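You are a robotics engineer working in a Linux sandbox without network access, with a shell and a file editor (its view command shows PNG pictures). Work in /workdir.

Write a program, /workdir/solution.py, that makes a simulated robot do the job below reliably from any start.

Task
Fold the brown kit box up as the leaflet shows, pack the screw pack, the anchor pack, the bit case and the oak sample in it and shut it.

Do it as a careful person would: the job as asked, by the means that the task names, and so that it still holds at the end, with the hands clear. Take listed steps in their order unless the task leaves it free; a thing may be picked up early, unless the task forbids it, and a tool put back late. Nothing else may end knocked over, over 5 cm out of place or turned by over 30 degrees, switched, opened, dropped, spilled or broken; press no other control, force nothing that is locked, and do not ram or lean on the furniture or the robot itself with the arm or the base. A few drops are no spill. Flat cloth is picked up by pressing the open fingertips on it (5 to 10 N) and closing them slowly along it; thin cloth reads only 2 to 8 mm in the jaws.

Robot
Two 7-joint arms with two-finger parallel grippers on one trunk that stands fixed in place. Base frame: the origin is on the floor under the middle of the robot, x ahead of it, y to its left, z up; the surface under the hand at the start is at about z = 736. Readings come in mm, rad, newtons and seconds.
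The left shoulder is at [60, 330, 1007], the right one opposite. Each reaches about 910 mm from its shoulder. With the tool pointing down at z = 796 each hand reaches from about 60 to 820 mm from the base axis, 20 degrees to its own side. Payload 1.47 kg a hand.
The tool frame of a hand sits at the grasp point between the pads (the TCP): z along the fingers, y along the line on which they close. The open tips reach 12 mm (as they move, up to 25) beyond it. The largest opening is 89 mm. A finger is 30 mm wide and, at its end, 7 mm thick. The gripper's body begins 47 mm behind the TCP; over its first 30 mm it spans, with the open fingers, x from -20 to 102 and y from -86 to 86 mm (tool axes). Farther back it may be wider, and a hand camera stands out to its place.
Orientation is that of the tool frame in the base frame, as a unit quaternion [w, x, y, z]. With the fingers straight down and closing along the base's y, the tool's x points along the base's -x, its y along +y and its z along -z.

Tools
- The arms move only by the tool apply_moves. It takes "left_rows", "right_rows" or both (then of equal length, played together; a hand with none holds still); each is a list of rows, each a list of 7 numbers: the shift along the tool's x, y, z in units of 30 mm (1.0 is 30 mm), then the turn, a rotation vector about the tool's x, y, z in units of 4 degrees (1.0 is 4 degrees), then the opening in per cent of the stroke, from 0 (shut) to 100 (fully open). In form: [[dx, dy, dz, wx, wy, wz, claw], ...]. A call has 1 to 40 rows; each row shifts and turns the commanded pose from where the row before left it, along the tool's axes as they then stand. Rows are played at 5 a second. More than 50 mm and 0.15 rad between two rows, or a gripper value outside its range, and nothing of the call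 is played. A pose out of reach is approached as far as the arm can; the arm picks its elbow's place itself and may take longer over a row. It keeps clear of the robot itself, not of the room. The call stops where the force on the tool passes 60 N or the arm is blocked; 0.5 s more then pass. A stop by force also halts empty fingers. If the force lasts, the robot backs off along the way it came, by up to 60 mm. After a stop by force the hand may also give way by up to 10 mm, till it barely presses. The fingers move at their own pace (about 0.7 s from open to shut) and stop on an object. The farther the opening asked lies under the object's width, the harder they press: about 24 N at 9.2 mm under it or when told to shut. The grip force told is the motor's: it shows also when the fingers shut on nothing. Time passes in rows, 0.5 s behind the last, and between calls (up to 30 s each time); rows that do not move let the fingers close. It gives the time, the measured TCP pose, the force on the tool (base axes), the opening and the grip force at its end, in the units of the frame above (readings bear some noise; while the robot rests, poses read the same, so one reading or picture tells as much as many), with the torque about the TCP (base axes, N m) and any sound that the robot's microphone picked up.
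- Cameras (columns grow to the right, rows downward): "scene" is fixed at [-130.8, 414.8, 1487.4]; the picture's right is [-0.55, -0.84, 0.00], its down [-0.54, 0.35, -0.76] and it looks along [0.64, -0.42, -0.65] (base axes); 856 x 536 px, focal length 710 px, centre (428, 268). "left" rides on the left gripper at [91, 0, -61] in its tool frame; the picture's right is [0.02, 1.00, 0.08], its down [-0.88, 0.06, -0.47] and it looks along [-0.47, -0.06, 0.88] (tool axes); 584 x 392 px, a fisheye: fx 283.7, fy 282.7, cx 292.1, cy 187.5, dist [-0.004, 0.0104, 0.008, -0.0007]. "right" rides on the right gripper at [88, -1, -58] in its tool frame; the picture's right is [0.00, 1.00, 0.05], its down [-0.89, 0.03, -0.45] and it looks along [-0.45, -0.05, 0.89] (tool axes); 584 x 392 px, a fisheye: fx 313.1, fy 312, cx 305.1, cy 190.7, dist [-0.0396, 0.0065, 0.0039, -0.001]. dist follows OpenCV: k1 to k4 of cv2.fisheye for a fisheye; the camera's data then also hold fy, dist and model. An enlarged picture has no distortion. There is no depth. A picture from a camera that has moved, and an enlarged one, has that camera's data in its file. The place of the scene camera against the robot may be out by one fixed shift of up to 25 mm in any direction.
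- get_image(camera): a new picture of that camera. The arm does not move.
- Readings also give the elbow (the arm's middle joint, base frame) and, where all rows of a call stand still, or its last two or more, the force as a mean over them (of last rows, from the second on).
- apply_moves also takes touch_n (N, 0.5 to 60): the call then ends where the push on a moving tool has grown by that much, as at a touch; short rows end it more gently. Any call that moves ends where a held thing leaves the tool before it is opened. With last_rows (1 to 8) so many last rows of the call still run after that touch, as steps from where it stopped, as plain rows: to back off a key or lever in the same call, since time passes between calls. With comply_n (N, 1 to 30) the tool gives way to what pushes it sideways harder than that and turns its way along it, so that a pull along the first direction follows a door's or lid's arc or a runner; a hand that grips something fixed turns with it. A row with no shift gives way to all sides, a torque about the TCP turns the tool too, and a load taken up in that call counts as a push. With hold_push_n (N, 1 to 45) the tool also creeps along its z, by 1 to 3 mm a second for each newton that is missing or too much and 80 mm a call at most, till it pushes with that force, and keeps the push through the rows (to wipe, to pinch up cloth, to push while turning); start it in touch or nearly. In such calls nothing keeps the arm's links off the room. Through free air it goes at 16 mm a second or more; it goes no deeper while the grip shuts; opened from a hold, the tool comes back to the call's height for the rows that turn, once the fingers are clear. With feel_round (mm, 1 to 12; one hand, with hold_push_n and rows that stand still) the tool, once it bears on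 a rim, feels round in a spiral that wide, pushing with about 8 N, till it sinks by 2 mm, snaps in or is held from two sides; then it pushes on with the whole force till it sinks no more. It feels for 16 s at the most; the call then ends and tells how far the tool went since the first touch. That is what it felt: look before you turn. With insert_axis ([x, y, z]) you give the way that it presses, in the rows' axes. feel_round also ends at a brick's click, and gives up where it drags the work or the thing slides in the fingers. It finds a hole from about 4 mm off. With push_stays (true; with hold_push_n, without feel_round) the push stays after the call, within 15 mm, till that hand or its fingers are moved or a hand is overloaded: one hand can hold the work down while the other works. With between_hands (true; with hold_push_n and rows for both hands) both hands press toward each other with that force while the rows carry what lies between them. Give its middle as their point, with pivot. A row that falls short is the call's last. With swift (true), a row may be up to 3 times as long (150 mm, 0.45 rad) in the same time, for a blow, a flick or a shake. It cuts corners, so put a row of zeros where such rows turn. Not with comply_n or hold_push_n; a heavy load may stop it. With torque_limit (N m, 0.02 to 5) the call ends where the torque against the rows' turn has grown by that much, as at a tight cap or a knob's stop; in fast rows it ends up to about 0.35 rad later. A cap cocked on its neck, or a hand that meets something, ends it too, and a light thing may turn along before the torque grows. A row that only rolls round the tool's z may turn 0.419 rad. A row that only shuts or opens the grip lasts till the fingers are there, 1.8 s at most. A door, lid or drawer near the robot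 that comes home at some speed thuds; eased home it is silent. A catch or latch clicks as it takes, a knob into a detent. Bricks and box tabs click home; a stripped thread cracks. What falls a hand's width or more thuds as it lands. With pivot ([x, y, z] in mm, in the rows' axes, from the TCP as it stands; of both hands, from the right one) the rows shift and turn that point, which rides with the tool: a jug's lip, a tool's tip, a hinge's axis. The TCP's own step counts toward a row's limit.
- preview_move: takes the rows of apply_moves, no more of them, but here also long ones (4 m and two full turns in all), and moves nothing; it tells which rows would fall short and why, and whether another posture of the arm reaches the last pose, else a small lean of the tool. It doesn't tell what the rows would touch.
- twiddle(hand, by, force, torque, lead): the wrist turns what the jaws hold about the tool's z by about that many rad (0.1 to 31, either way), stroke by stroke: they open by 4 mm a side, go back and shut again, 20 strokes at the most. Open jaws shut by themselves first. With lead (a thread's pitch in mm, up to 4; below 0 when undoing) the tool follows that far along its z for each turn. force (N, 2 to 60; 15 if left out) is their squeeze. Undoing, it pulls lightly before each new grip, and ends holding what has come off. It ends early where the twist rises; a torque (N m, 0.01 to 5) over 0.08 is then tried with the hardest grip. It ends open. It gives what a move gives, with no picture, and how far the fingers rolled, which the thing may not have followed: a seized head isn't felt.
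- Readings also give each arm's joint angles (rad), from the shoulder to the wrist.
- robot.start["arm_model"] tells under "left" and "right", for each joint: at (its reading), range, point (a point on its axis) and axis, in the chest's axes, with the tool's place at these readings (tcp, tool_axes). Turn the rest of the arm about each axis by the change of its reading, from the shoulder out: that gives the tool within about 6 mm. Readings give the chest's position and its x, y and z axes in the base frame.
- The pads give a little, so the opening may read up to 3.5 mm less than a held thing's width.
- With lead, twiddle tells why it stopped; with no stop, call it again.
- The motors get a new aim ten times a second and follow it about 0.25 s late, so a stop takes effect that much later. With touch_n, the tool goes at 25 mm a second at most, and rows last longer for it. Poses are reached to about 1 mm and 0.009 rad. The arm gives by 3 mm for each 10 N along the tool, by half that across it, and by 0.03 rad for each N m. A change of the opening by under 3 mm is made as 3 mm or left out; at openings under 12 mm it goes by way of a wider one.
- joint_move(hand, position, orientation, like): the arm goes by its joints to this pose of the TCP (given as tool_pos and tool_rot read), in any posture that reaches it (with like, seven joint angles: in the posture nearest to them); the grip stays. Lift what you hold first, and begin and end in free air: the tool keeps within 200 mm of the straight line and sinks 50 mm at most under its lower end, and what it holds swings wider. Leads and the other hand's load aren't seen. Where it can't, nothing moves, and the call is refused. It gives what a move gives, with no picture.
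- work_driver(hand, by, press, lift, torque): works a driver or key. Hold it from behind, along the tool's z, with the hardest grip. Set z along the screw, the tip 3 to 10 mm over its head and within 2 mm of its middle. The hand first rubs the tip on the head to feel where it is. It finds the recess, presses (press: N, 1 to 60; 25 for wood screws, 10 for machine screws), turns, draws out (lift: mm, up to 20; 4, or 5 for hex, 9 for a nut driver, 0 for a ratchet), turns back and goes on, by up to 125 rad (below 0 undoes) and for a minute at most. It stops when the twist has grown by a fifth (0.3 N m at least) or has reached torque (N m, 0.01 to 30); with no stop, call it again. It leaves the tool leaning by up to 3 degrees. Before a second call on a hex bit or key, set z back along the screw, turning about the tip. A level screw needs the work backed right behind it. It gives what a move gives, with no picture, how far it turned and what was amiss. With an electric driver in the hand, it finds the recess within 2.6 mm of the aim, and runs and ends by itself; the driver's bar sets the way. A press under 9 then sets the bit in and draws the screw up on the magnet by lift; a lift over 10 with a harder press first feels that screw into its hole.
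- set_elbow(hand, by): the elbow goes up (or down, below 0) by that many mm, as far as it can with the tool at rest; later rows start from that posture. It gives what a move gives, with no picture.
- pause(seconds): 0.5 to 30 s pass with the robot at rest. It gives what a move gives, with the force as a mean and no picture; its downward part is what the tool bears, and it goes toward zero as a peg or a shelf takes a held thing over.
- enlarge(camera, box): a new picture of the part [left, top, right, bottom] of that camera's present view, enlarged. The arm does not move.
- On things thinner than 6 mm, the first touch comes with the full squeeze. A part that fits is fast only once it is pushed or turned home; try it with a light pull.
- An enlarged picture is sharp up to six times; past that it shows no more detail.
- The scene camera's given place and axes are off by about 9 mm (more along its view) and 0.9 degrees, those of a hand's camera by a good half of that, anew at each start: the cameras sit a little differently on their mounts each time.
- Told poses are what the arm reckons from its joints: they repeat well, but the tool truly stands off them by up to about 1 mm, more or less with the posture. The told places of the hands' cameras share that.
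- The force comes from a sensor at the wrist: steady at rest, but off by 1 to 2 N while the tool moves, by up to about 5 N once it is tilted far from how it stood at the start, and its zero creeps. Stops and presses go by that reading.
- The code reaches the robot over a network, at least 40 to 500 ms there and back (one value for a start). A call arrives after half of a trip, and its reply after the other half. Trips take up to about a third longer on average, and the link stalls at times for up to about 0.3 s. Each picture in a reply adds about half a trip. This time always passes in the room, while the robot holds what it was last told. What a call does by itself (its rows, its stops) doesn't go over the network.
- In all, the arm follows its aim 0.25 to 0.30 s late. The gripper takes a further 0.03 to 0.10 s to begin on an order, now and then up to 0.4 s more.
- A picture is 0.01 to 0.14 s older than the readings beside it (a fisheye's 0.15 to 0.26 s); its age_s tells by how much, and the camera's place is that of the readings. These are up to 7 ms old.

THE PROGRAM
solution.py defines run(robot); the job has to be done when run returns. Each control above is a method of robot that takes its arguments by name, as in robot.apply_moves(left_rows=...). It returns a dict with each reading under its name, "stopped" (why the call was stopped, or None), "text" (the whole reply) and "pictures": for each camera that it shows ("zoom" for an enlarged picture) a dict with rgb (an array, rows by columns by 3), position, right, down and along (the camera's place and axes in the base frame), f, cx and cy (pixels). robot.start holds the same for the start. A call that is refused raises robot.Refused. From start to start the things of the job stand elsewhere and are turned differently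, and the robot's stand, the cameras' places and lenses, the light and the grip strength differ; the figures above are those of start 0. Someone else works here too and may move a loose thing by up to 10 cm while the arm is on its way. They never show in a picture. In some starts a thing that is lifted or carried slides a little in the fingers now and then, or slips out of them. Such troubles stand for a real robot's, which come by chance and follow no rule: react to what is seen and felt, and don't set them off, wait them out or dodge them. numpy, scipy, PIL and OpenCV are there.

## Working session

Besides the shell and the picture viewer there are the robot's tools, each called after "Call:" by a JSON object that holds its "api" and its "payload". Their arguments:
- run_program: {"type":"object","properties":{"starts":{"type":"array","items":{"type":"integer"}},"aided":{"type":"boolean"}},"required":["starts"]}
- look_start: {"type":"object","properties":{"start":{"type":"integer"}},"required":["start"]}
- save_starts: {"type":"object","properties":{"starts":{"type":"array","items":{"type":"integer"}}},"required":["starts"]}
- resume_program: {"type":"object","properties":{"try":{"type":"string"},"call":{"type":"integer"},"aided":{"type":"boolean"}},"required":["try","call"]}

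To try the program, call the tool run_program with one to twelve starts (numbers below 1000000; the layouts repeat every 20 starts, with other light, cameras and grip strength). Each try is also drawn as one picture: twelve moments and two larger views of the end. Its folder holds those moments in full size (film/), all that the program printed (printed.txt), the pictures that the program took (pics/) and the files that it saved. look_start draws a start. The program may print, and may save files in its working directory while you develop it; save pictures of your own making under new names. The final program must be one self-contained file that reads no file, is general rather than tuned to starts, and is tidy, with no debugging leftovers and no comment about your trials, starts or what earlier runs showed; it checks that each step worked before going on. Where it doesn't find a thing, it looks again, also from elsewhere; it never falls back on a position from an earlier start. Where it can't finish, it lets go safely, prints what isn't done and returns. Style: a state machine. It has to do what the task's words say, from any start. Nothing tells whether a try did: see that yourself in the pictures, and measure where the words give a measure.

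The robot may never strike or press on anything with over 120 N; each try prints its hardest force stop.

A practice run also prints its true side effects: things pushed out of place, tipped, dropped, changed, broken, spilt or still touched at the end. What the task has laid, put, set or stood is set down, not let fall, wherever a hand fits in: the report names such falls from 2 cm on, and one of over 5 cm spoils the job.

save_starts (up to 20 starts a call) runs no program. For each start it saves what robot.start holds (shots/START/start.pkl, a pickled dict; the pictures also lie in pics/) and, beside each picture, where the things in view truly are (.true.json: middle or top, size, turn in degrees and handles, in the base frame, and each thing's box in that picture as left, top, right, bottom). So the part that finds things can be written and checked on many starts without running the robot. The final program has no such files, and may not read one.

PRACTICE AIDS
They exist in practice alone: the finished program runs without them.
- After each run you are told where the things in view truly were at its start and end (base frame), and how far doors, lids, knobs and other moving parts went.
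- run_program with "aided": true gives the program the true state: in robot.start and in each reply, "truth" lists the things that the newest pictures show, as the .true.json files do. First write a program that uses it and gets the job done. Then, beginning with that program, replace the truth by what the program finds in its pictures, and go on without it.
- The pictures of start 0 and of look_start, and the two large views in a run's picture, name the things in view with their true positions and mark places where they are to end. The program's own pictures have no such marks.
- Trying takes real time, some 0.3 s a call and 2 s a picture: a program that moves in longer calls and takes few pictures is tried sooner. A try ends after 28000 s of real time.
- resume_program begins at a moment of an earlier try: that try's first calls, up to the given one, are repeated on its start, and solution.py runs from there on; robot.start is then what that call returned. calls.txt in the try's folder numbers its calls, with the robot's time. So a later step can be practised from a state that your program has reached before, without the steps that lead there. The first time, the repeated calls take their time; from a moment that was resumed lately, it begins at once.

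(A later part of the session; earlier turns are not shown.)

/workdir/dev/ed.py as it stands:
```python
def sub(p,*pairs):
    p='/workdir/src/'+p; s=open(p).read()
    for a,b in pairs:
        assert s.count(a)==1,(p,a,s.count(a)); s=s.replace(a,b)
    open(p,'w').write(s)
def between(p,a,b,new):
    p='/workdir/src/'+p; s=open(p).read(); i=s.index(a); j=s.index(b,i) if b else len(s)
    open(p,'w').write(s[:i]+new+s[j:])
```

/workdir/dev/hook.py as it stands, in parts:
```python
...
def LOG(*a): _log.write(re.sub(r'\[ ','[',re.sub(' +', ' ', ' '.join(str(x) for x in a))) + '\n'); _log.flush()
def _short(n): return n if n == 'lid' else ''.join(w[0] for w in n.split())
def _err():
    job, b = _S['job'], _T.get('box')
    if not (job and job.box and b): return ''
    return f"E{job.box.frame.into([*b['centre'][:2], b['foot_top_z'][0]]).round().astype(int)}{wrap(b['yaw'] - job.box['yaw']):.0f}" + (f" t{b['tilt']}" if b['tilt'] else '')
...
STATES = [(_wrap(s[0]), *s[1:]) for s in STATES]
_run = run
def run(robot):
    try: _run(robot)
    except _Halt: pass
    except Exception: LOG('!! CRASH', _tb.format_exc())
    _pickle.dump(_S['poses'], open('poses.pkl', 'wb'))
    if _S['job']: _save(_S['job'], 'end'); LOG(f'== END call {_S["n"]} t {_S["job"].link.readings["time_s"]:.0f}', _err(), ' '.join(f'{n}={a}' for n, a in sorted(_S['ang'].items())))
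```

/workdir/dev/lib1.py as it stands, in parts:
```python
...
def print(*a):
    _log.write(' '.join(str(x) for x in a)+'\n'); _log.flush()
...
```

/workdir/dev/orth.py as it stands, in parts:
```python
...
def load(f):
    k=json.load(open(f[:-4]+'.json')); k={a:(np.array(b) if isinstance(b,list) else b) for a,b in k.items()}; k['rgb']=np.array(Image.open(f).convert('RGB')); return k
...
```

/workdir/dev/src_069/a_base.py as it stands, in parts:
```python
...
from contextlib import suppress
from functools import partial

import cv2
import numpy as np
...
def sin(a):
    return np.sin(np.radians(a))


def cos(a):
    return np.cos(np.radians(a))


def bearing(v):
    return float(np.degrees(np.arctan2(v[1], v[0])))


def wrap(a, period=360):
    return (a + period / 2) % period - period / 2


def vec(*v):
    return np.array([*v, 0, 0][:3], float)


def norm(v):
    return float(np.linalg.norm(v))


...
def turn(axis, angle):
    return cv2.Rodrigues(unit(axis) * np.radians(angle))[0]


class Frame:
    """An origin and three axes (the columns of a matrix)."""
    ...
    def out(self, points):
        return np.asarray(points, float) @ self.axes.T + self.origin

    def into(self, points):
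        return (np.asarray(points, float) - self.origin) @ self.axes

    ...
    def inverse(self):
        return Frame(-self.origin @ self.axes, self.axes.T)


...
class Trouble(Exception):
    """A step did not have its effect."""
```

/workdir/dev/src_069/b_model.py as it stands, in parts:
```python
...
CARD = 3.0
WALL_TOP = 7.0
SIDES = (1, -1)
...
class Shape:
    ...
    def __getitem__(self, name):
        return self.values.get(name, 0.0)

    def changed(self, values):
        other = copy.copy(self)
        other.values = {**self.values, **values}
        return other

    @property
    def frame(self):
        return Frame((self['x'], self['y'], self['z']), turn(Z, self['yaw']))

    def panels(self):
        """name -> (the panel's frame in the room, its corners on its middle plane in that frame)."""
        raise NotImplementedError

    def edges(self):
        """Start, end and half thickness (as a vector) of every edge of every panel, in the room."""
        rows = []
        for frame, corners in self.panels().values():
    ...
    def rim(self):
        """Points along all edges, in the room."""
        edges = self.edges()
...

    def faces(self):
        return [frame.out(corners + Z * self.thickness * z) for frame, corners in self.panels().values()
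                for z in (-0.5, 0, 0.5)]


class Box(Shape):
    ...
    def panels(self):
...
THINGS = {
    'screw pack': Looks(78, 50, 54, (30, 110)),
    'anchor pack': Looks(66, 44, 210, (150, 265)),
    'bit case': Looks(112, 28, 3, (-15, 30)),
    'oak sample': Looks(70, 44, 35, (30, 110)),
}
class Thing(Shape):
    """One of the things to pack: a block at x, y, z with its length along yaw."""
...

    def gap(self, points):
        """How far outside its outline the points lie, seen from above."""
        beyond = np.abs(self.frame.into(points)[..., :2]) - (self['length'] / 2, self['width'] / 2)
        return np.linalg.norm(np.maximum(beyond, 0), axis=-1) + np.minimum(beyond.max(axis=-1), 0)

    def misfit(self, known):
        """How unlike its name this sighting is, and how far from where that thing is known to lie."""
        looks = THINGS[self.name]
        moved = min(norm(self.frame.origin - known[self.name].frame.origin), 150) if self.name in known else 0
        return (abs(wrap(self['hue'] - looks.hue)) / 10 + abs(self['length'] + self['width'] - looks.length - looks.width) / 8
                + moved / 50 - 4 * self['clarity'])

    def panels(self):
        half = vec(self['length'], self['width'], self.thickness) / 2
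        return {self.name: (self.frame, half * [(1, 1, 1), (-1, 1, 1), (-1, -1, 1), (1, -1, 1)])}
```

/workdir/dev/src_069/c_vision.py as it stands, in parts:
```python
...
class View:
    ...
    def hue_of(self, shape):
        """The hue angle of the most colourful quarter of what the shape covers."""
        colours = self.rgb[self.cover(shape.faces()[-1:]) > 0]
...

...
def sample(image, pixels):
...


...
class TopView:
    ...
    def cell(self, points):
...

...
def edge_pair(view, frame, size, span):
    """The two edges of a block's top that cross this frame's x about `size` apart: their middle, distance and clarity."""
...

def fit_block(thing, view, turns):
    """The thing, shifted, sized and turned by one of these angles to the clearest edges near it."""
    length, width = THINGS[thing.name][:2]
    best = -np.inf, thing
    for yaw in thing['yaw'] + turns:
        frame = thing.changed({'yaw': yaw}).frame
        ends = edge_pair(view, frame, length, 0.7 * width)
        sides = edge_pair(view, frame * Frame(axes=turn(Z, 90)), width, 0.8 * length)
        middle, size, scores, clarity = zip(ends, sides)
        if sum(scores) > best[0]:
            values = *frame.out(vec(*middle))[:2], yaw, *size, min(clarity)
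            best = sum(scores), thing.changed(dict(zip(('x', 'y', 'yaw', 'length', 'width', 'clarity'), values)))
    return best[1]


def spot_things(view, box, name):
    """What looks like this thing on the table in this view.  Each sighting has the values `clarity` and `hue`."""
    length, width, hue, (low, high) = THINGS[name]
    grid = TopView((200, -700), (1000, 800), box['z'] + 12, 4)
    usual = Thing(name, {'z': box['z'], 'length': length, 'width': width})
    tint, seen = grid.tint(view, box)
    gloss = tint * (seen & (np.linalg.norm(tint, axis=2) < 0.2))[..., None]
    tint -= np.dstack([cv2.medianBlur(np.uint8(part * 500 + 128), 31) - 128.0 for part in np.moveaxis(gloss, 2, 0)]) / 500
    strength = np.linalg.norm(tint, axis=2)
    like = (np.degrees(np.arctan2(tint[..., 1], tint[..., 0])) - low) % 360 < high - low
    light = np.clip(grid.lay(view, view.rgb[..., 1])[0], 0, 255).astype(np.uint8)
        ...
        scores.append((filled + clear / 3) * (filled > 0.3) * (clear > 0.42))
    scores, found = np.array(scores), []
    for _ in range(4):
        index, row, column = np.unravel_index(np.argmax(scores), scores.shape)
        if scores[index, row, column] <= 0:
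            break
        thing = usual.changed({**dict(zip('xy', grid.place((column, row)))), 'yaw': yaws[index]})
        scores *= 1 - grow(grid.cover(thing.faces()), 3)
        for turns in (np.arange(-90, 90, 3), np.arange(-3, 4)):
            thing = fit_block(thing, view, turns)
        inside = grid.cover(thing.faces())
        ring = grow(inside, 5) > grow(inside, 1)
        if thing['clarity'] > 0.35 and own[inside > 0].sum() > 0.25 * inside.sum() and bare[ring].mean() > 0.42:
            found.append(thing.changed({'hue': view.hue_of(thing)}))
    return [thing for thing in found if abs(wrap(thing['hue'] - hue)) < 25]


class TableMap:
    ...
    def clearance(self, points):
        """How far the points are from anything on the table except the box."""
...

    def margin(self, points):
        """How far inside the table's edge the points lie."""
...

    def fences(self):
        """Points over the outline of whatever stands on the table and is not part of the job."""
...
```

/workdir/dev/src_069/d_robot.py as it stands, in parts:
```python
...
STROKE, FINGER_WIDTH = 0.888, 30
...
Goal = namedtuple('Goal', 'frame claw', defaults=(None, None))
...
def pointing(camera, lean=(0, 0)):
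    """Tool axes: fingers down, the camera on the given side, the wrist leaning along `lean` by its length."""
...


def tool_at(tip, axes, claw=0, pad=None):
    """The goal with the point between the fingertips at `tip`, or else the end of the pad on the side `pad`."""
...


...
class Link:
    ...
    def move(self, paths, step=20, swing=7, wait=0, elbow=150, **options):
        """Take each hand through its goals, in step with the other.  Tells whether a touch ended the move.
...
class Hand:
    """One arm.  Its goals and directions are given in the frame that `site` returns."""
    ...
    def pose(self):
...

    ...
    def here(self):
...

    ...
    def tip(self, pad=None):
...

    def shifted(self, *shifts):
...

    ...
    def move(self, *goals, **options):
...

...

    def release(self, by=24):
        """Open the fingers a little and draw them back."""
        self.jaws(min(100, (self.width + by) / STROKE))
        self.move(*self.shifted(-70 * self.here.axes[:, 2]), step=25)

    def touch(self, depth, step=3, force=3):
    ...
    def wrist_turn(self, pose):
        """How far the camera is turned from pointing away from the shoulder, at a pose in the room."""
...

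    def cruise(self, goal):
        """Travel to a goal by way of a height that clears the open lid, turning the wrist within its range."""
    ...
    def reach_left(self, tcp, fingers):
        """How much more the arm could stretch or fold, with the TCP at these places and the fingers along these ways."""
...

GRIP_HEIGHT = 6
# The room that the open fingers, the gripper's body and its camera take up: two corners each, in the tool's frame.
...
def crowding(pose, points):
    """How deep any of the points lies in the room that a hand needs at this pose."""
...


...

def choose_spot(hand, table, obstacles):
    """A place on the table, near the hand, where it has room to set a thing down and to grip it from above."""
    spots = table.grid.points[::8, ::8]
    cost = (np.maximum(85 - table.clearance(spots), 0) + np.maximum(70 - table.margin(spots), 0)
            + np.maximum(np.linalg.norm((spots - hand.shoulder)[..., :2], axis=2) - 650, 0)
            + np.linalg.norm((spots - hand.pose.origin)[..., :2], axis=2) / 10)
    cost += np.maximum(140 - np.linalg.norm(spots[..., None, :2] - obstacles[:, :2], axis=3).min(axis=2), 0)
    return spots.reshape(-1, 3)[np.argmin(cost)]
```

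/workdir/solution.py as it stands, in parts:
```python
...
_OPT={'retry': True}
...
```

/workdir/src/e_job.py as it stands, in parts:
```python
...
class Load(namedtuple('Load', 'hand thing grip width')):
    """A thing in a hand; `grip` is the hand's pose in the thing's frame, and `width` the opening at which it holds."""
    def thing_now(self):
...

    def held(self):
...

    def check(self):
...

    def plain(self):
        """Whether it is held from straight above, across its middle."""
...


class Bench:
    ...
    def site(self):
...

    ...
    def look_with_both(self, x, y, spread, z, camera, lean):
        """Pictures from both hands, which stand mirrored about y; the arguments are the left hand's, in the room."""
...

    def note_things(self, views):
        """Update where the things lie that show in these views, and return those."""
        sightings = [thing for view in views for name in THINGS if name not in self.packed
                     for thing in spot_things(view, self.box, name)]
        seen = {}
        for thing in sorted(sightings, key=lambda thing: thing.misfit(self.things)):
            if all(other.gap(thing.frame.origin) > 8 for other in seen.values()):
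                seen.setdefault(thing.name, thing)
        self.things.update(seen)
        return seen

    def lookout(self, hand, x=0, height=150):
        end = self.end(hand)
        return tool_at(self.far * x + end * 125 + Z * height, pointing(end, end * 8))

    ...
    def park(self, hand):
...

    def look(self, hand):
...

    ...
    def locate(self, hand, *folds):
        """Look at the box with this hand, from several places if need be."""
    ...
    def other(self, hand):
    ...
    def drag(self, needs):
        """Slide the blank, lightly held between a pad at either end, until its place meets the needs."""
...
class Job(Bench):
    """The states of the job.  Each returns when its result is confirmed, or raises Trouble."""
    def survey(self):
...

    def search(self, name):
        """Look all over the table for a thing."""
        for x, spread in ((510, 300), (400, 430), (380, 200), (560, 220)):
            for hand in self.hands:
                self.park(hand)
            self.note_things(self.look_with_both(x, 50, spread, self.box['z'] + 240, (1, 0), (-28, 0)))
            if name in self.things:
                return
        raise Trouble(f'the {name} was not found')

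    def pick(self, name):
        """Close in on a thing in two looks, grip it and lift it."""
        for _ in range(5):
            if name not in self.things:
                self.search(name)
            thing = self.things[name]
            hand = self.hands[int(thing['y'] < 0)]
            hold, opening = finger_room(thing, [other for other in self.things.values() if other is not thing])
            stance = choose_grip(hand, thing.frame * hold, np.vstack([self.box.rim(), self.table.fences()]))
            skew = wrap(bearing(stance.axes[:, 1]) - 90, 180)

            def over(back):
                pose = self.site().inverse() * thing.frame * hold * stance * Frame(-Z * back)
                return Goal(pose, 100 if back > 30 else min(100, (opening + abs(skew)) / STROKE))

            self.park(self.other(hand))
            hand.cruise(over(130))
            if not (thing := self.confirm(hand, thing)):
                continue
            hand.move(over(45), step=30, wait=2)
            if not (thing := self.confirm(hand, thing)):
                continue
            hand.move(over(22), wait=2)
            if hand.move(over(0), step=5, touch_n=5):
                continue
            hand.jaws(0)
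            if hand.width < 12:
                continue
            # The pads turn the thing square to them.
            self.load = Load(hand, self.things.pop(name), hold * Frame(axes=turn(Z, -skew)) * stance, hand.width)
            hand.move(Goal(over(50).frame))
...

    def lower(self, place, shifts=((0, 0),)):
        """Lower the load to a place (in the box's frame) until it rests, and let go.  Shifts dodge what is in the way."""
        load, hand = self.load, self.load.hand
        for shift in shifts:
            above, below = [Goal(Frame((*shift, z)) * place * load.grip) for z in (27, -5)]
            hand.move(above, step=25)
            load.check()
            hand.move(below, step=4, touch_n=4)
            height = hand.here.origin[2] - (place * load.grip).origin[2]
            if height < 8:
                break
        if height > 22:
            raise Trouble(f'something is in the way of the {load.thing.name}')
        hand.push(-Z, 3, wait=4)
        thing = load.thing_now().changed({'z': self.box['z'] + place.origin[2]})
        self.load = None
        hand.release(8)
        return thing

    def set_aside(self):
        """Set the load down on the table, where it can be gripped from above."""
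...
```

```bash
cd /workdir && cat dev/ed.py && cat > /tmp/e1.py <<'E'
exec(open('dev/ed.py').read())
sub('a_base.py',('from functools import partial\n','from functools import partial\nfrom itertools import product\n'))
s=open('src/d_robot.py').read()
a=s.index('GRIP_HEIGHT = 6'); b=s.index('def choose_spot')
s=s[:a]+'''def crowding(pose, opening, points):
    """How deep any of the points lies in the room that the fingers, the gripper's body and its camera need."""
    fingers = opening / 2 + 14
    low, high = np.array([((-15, -fingers, -40), (-45, -86, -260), (0, -30, -120)),
                          ((15, fingers, 14), (45, 86, -40), (125, 30, -40))])
    local = pose.into(points)[:, None]
    return max(0, np.minimum(local - low, high - local).min(axis=2).max() + 10)


# The hand's pose in a thing's frame before and after the pads have turned the thing square, and the opening to come with.
Grip = namedtuple('Grip', 'stance squared opening')


def choose_grip(hand, thing, clearance, obstacles):
    """How to take hold of a thing: from above, square and across its middle, as far as reach and room allow."""
    length, width = thing['length'], thing['width']
    holds = [(Frame(X * shift * length), width, 25 * abs(shift)) for shift in (0, 0.3, -0.3, 0.45, -0.45)]
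    holds.append((Frame(axes=turn(Z, 90)), length, 13))
    skews = 0, -12, 12, -23, 23, -33, 33, -45, 45
    best = np.inf, None
    for (hold, across, oddness), skew, spare in product(holds, skews, (26, 16, 7)):
        opening = (across + FINGER_WIDTH * abs(sin(skew))) / cos(skew) + spare
        jaws = hold * Frame(axes=turn(Z, skew))
        tips = [(x, s * (opening / 2 + y), 0) for x, y, s in product((-15, 0, 15), (0, 8), SIDES)]
        cramped = max(0, 3 - clearance((thing.frame * jaws).out(tips)))
        for lean, along in product((0, 15, 25, 33, 40, 48), (X, -X)):
            cost = (5 * cramped + (26 - spare) / 5 + oddness * (1 + abs(skew) / 20) + abs(skew) / 3
                    + 10 * (lean > 0) + lean / 10)
            if opening > 100 * STROKE or cost >= best[0]:
                break
            grip = tool_at(Z * (6 + 9 * sin(lean)), pointing(along, -along * lean), across / STROKE).frame
            poses = [thing.frame * jaws * grip * Frame(-Z * back) for back in (0, 50, 100)]
            cost += 3 * max(0, *[15 - hand.reach_left(pose.origin, pose.axes[:, 2]) for pose in poses])
            cost += max(crowding(pose, wide, obstacles) for pose, wide in zip(poses, (opening, 88, 88))) / 2
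            cost += np.interp(abs(hand.wrist_turn(poses[0])), (0, 140, 170), (0, 3, 100))
            if cost < best[0]:
                best = cost, Grip(jaws * grip, hold * grip, opening)
    return best[1]


'''+s[b:]
open('src/d_robot.py','w').write(s)
E
python3 /tmp/e1.py && cat > dev/t14.py <<'E'
exec(open('/workdir/dev/ds.py').read())
h=Hand.__new__(Hand); h.shoulder=vec(60,330,1007)
for n in list(THINGS)[:3]:
    print(n)
    for r in (700,740,780,820,850,880):
        o=[]; t0=time.time()
        for yaw in range(0,91,15):
            t=Thing(n,dict(x=60+r,y=330,z=742,yaw=yaw,length=THINGS[n][0]*1.04,width=THINGS[n][1]*1.04))
            g=choose_grip(h,t,lambda p:99,np.zeros((1,3))); p=t.frame*g.stance
            o.append(f"{min(h.reach_left(p.out(-Z*b),p.axes[:,2]) for b in(0,130)):4.0f}/L{np.degrees(np.arccos(-p.axes[2,2])):2.0f} k{wrap(bearing(g.stance.axes[:,1])-90,180):3.0f} x{g.stance.out(Z*24)[0]:3.0f} o{g.opening:.0f}")
        print(r,'|'.join(o),f'{(time.time()-t0)/7:.2f}s')
E
python3 dev/t14.py
```

```text
def sub(p,*pairs):
    p='/workdir/src/'+p; s=open(p).read()
    for a,b in pairs:
        assert s.count(a)==1,(p,a,s.count(a)); s=s.replace(a,b)
    open(p,'w').write(s)
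def between(p,a,b,new):
    p='/workdir/src/'+p; s=open(p).read(); i=s.index(a); j=s.index(b,i) if b else len(s)
    open(p,'w').write(s[:i]+new+s[j:])
screw pack
700    9/L 0 k  0 x  0 o78|   9/L 0 k  0 x  0 o78|   9/L 0 k  0 x  0 o78|   9/L 0 k  0 x  0 o78|   9/L 0 k  0 x  0 o78|   9/L 0 k  0 x  0 o78|   9/L 0 k  0 x  0 o78 0.01s
740   52/L15 k  0 x  0 o78|  50/L15 k  0 x  0 o78|  43/L15 k  0 x  0 o78|  31/L15 k  0 x  0 o78|  17/L15 k  0 x  0 o78|  28/L25 k-12 x  1 o86|  21/L25 k-23 x  1 o85 0.02s
780   50/L25 k  0 x  1 o78|  46/L25 k  0 x  1 o78|  35/L25 k  0 x  1 o78|  17/L25 k  0 x  1 o78|  17/L48 k  0 x  1 o78|  21/L33 k-23 x  1 o85|  47/L25 k-90 x -0 o88 0.03s
820   36/L33 k  0 x  1 o78|  31/L33 k  0 x  1 o78|  18/L33 k  0 x  1 o78|  18/L48 k  0 x  1 o78|  22/L40 k-23 x  1 o85|  27/L33 k-90 x -0 o88|  31/L33 k-90 x -0 o88 0.06s
850   23/L40 k  0 x  1 o78|  18/L40 k  0 x  1 o78|  17/L48 k  0 x  1 o78|  27/L48 k-23 x  1 o85|  21/L48 k-33 x  1 o88|  26/L48 k-90 x -0 o88|  17/L40 k-90 x -0 o88 0.09s
880   17/L40 k  0 x-23 o78|  26/L48 k  0 x-23 o78|  17/L48 k  0 x-35 o78|  13/L48 k-23 x-23 o85|   6/L48 k-33 x-36 o88|  -3/L48 k-90 x -0 o88|   1/L48 k-90 x -0 o88 0.16s
anchor pack
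700    9/L 0 k  0 x  0 o72|   9/L 0 k  0 x  0 o72|   9/L 0 k  0 x  0 o72|   9/L 0 k  0 x  0 o72|   9/L 0 k  0 x  0 o72|   9/L 0 k  0 x  0 o72|   9/L 0 k  0 x  0 o72 0.01s
740   52/L15 k  0 x  0 o72|  50/L15 k  0 x  0 o72|  43/L15 k  0 x  0 o72|  32/L15 k  0 x  0 o72|  17/L15 k  0 x  0 o72|  28/L25 k-12 x  0 o79|  21/L25 k-23 x  0 o88 0.02s
780   51/L25 k  0 x  0 o72|  47/L25 k  0 x  0 o72|  36/L25 k  0 x  0 o72|  18/L25 k  0 x  0 o72|  17/L48 k  0 x  0 o72|  22/L33 k-23 x  0 o88|  48/L25 k-90 x -0 o85 0.04s
820   36/L33 k  0 x  0 o72|  32/L33 k  0 x  0 o72|  18/L33 k  0 x  0 o72|  19/L48 k  0 x  0 o72|  23/L40 k-23 x  0 o88|  29/L33 k-90 x -0 o85|  33/L33 k-90 x -0 o85 0.07s
850   24/L40 k  0 x  0 o72|  19/L40 k  0 x  0 o72|  18/L48 k  0 x  0 o72|  28/L48 k-23 x  0 o88|  22/L48 k-33 x  0 o81|  16/L40 k-90 x -0 o85|  20/L40 k-90 x -0 o85 0.10s
880   28/L48 k  0 x-20 o72|  23/L48 k  0 x-20 o72|  18/L48 k-12 x-20 o79|  18/L48 k-23 x-30 o88|   5/L48 k-33 x-31 o81|  -0/L48 k-90 x -0 o85|   4/L48 k-90 x -0 o85 0.18s
bit case
700    9/L 0 k  0 x  0 o55|   9/L 0 k  0 x  0 o55|   9/L 0 k  0 x  0 o55|   9/L 0 k  0 x  0 o55|   9/L 0 k  0 x  0 o55|   9/L 0 k  0 x  0 o55|   9/L 0 k  0 x  0 o55 0.01s
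740   21/L 0 k  0 x-52 o55|  19/L 0 k  0 x-52 o55|  14/L 0 k  0 x-52 o55|  32/L15 k  0 x -0 o55|  17/L15 k  0 x -0 o55|  29/L25 k-12 x -0 o62|  21/L25 k-23 x -0 o70 0.02s
780   51/L25 k  0 x -0 o55|  48/L25 k  0 x -0 o55|  36/L25 k  0 x -0 o55|  18/L25 k  0 x -0 o55|  17/L48 k  0 x -1 o55|  22/L33 k-23 x -1 o70|  20/L40 k-33 x -1 o80 0.04s
820   37/L33 k  0 x -1 o55|  33/L33 k  0 x -1 o55|  19/L33 k  0 x -1 o55|  19/L48 k  0 x -1 o55|  24/L40 k-23 x -1 o70|  15/L40 k-33 x -1 o80|  19/L48 k-45 x -1 o87 0.05s
850   25/L40 k  0 x -1 o55|  20/L40 k  0 x -1 o55|  19/L48 k  0 x -1 o55|  14/L48 k-12 x -1 o62|  23/L48 k-33 x -1 o80|  19/L48 k-45 x -1 o87| -10/L48 k 45 x  1 o87 0.10s
880   30/L40 k  0 x-36 o55|  23/L40 k  0 x-36 o55|  17/L48 k  0 x-36 o55|  16/L48 k-12 x-53 o62|  20/L48 k-45 x-35 o87| -11/L48 k-45 x -1 o87| -39/L48 k-45 x -1 o87 0.22s
```

```bash
cd /workdir && cat > /tmp/e2.py <<'E'
exec(open('dev/ed.py').read())
sub('d_robot.py',("width, 25 * abs(shift))","width, 44 * abs(shift))"),
 ("""    holds = [(Frame(X * shift * length), width, 44""","""    # A hold: its frame on the thing with y along the jaws, the thing's size across them, and how awkward it is.
    holds = [(Frame(X * shift * length), width, 44"""),("oddness), skew","awkward), skew"),("oddness * (1","awkward * (1"))
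between('c_vision.py','def fit_block','def spot_things','''def fit_block(thing, view):
    """The thing, shifted, sized and turned to the clearest edges near it, with their `clarity`."""
    length, width = THINGS[thing.name][:2]
    for turns in (np.arange(-90, 90, 3), np.arange(-3, 4)):
        best = -np.inf, None
        for yaw in thing['yaw'] + turns:
            frame = thing.changed({'yaw': yaw}).frame
            ends = edge_pair(view, frame, length, 0.7 * width)
            sides = edge_pair(view, frame * Frame(axes=turn(Z, 90)), width, 0.8 * length)
            middle, size, scores, clarity = zip(ends, sides)
            if sum(scores) > best[0]:
                best = sum(scores), (*frame.out(vec(*middle))[:2], yaw, *size, min(clarity))
        thing = thing.changed(dict(zip(('x', 'y', 'yaw', 'length', 'width', 'clarity'), best[1])))
    return thing


def credible(things, view):
    """Those of the things that have clear edges and their own `hue` in the view."""
    clear = [thing.changed({'hue': view.hue_of(thing)}) for thing in things if thing['clarity'] > 0.35]
    return [thing for thing in clear if abs(wrap(thing['hue'] - THINGS[thing.name].hue)) < 25]


def spot_in_box(view, box, name):
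    """What looks like this thing on the floor of the box in this view."""
    spots = np.array(list(product(np.linspace(-0.35, 0.35, 5), np.linspace(-0.3, 0.3, 4), [1]))) * (box['w'], box['d'], CARD)
    found = [fit_block(Thing(name, zip('xyz', spot)), view) for spot in box.frame.out(spots)]
    return credible([thing for thing in found if box.gap(thing.frame.origin) < 0], view)


''')
sub('c_vision.py',('def spot_things(view, box, name):\n    """What looks like this thing on the table in this view.  Each sighting has the values `clarity` and `hue`."""\n    length, width, hue, (low','def spot_on_table(view, box, name):\n    """What looks like this thing on the table in this view."""\n    length, width, _, (low'),
('''        for turns in (np.arange(-90, 90, 3), np.arange(-3, 4)):
            thing = fit_block(thing, view, turns)
''','''        thing = fit_block(thing, view)
'''),
('''        if thing['clarity'] > 0.35 and own[inside > 0].sum() > 0.25 * inside.sum() and bare[ring].mean() > 0.42:
            found.append(thing.changed({'hue': view.hue_of(thing)}))
    return [thing for thing in found if abs(wrap(thing['hue'] - hue)) < 25]''','''        if own[inside > 0].sum() > 0.25 * inside.sum() and bare[ring].mean() > 0.42:
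            found.append(thing)
    return credible(found, view)'''))
sub('b_model.py',('''    def gap(self, points):
        """How far outside its outline the points lie, seen from above."""
        beyond = np.abs(self.frame.into(points)[..., :2]) - (self['length'] / 2, self['width'] / 2)
        return np.linalg.norm(np.maximum(beyond, 0), axis=-1) + np.minimum(beyond.max(axis=-1), 0)
''','''    @property
    def size(self):
        return self['length'], self['width'], self.thickness
'''),('''    def faces(self):
''','''    def gap(self, points):
        """How far the points lie outside the rectangle that it stands on, seen from above."""
        beyond = np.abs(self.frame.into(points)[..., :2]) - np.array(self.size[:2]) / 2
        return np.linalg.norm(np.maximum(beyond, 0), axis=-1) + np.minimum(beyond.max(axis=-1), 0)

    def faces(self):
'''),("half = vec(self['length'], self['width'], self.thickness) / 2","half = vec(*self.size) / 2"))
between('b_model.py','    def misfit','    def panels(self):\n        half','''    def distance(self, other):
        return norm(self.frame.origin - other.frame.origin)

    def misfit(self, known):
        """How unlike its name this sighting is, and how far from where that thing is known to lie."""
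        looks = THINGS[self.name]
        hue, size = wrap(self['hue'] - looks.hue), self['length'] + self['width'] - looks.length - looks.width
        return abs(hue) / 10 + abs(size) / 8 + self.distance(known.get(self.name, self)) / 50 - 4 * self['clarity']

''')
between('e_job.py','    def note_things','    def lookout','''    def note_things(self, views, fallen=None):
        """Update where the things lie that show in these views, and return those.  `fallen` is sought in the box."""
        sightings = [thing for view in views for name in THINGS if name not in self.packed
                     for thing in (spot_in_box if name == fallen else spot_on_table)(view, self.box, name)
                     if thing.distance(self.things.get(name, thing)) < 200]
        seen = {}
        for thing in sorted(sightings, key=lambda thing: thing.misfit(self.things)):
            taken = any(thing.distance(other) < 12 for other in self.packed.values())
            if not taken and all(other.gap(thing.frame.origin) > 8 for other in seen.values()):
                seen.setdefault(thing.name, thing)
        self.things.update(seen)
        return seen

''')
between('e_job.py','    def search','    def lower','''    def search(self, name):
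        """Look for a thing all over the table, and then in the box, into which it may have fallen."""
        for hand in self.hands:
            self.park(hand)
        for x, spread, lean in ((510, 300, 38), (400, 430, 28), (380, 200, 28), (580, 210, 44), (560, 430, 38)):
            if name in self.note_things(self.look_with_both(x, 50, spread, self.box['z'] + 240, (1, 0), (-lean, 0))):
                return
        self.park(self.back_hand)
        self.front_hand.cruise(tool_at(Z * 160, pointing(self.far), 100))
        if name not in self.note_things([self.look(self.front_hand)], name):
            raise Trouble(f'the {name} was not found')

    def close_in(self, thing):
        """Close in on a thing in two looks and grip it.  Returns the load, or None if it has to be tried anew."""
        hand = self.hands[int(thing['y'] < 0)]
        others = [other for other in (*self.things.values(), *self.packed.values()) if other is not thing]

        def clearance(points):
            return np.min([np.abs(self.box.gap(points)) - WALL_TOP, *[other.gap(points) for other in others]])

        def over(back, claw=None):
            return Goal(self.site().inverse() * thing.frame * grip.stance * Frame(-Z * back), claw)

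        grip = choose_grip(hand, thing, clearance, np.vstack([self.box.rim(), self.table.fences()]))
        self.park(self.other(hand))
        hand.cruise(over(130, 100))
        if not (thing := self.confirm(hand, thing)):
            return None
        hand.move(over(50), step=30, wait=2)
        if not (thing := self.confirm(hand, thing)):
            return None
        hand.move(over(50, grip.opening / STROKE), wait=2)
        if hand.move(over(0), step=5, touch_n=5):
            hand.move(*hand.shifted(Z * 2))
        hand.jaws(0)
        if hand.width < 12:
            return None
        return Load(hand, self.things.pop(thing.name), grip.squared, hand.width)

    def confirm(self, hand, expected):
        """The thing as this hand sees it now, if it lies about as expected."""
        fallen = expected.name if self.box.gap(expected.frame.origin) < 0 else None
        thing = self.note_things([self.look(hand)], fallen).get(expected.name)
        if not thing:
            del self.things[expected.name]
            return None
        turned = wrap(thing['yaw'] - expected['yaw'], 180)
        if abs(turned) > 15 or thing.distance(expected) > 25:
            return None
        return thing.changed({'yaw': expected['yaw'] + turned})

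    def pick(self, name):
        for _ in range(5):
            if name not in self.things:
                self.search(name)
            try:
                self.load = self.close_in(self.things[name])
            except Trouble:
                self.things.pop(name, None)
                raise
            if self.load:
                self.load.hand.draw_back(50)
                self.load.check()
                return
        raise Trouble(f'the {name} could not be gripped')

''')
sub('e_job.py',("hand.move(below, step=4, touch_n=4)","hand.move(below, step=3, touch_n=4)"))
sub('d_robot.py',('''    def release(self, by=24):
        """Open the fingers a little and draw them back."""
        self.jaws(min(100, (self.width + by) / STROKE))
        self.move(*self.shifted(-70 * self.here.axes[:, 2]), step=25)
''','''    def draw_back(self, by):
        self.move(*self.shifted(-by * self.here.axes[:, 2]), step=25)

    def release(self, by=24):
        """Open the fingers a little and draw them back."""
        self.jaws(min(100, (self.width + by) / STROKE))
        self.draw_back(70)
'''))
E
python3 /tmp/e2.py && sed -i 's/spot_things/spot_on_table/' dev/*.py && dev/b retry && grep -n "GRIP_HEIGHT\|finger_room\|HAND_BLOCKS" src/*.py
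```

```text
(no output)
```

```bash
cd /workdir && python3 - <<'E'
exec(open('dev/ed.py').read())
sub('e_job.py',("hand.move(*hand.shifted(Z * 2))","hand.draw_back(10)"))
s=open('dev/hook.py').read()
s=s.replace("_run = run\n",'''_rng = None
if _OPT.get('drop'):
    _check = Load.check
    def _dropping(self):
        n, hand = self.thing.name, self.hand
        if norm(hand.tip()[:2]) < 8 and hand.tip()[2] > 120 and 'dropped' + n not in _S and self.held():
            _S['dropped' + n] = 1
            if _rng.random() < 0.5:
                b = _S['job'].box; p = vec(_rng.uniform(-1, 1) * (b['w'] / 2 - 55), _rng.uniform(-1, 1) * (b['d'] / 2 - 50), 150); LOG('  DROP', n, p)
                hand.move(tool_at(p, turn(Z, _rng.uniform(-35, 35)) @ hand.here.axes), wait=2); hand.jaws(90); hand.jaws(0)
        _check(self)
    Load.check = _dropping
def _scramble(robot):
    global choose_place, choose_grip
    job = Job(robot); _S['state'] = 'scr'; job.survey(); real = choose_place, choose_grip; b = job.box
    for _ in range(300):
        t = b.changed(dict(x=np.clip(b['x'] + _rng.uniform(-35, 35), 405, 635), y=b['y'] + _rng.uniform(-70, 70), yaw=180 * round(b['yaw'] / 180) + _rng.choice([-1, 1]) * _rng.uniform(12, 40)))
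        ends = t.frame.out([(0, -200, 0), (0, 330, 0)])
        if sample(job.table.clearances, job.table.grid.cell([t.rim()])).min() > 15 and all(280 < norm((e - h.shoulder)[:2]) < 715 for e, h in zip(ends, (job.front_hand, job.back_hand))): break
    else: t = b
    def hull(box):
        r = box.frame.into(box.rim()); c = box.frame.out((r.min(0) + r.max(0)) / 2)
        return Thing('', dict(x=c[0], y=c[1], yaw=box['yaw'], length=np.ptp(r[:, 0]), width=np.ptp(r[:, 1])))
    hulls = [hull(b.changed({k: b[k] + s * (t[k] - b[k]) for k in ('x', 'y', 'yaw')})) for s in (0, .5, 1)]; far = _rng.choice(list(THINGS))
    for n in THINGS:
        if n != far and n in job.things and min(h.gap(job.things[n].rim()).min() for h in hulls) > 10: continue
        job.pick(n)
        if not job.load.plain(): job.set_aside(); job.pick(n)
        hand, thing = job.load[:2]; now = job.load.thing_now()
        for i in range(20000):
            x = thing.changed(dict(x=_rng.uniform(320, 920), y=t['y'] + hand.side * _rng.uniform(230, 520), yaw=now['yaw'] - np.sign(hand.wrist_turn(hand.pose)) * _rng.uniform(0, 180)))
            r = norm((x.frame.origin - hand.shoulder)[:2])
            if (770 < r < 850 if n == far and i < 10000 else r < 690) and min(h.gap(x.rim()).min() for h in hulls) > 10 and job.table.clearance([x.rim()]).min() > 30 and job.table.margin([x.rim()]).min() > (-40 if n == far else 25): break
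        LOG('  SCR', n, x.frame.origin, round(x['yaw']), round(r))
        def put(x):
            place = job.site().inverse() * x.frame; hand.cruise(Goal(Frame(Z * 50) * place * job.load.grip)); job.things[n] = job.lower(place)
        if r > 700:
            g = choose_grip(hand, x, lambda p: 99, job.table.fences()); spot = choose_spot(hand, job.table, np.array([hand.shoulder + (k, j, 0) for k in range(0, 460, 50) for j in range(-400, 401, 50)] + list(b.rim())))
            put(x.changed(dict(x=spot[0], y=spot[1], yaw=x['yaw'] + wrap(bearing(g.stance.axes[:, 1]) - bearing(g.squared.axes[:, 1])))))
            job.things[n] = job.things[n].changed({'yaw': x['yaw'] + wrap(bearing(g.stance.axes[:, 1]) - bearing(g.squared.axes[:, 1]))})
            choose_grip = lambda h, th, *a: Grip(*[(Frame(axes=turn(Z, 180)) if abs(wrap(th['yaw'] - x['yaw'])) > 90 else Frame()) * g.squared] * 2, 88)
            job.pick(n); choose_grip = real[1]; now = job.load.thing_now(); x = x.changed({'yaw': now['yaw']})
        put(x)
    for h in job.hands: job.park(h)
    job.locate(job.front_hand); todo = [t]
    choose_place = lambda box, *a: todo.pop() if todo else box
    job.drag(None); choose_place = real[0]; LOG('  SCR box', job.box.frame.origin, job.box['yaw'])
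    for h in job.hands: job.park(h)
_run = run
''').replace("    try: _run(robot)\n","""    global _rng
    _rng = np.random.default_rng(int(abs(np.sum(robot.start.get('left_tool_pos', 1))) * 10))
    try:
        if _OPT.get('scr'):
            try: _scramble(robot)
            except Trouble as t: LOG('!! SCRAMBLE', t); raise _Halt
        _run(robot)
""")
open('dev/hook.py','w').write(s)
E
dev/b retry drop
```

```text
(no output)
```

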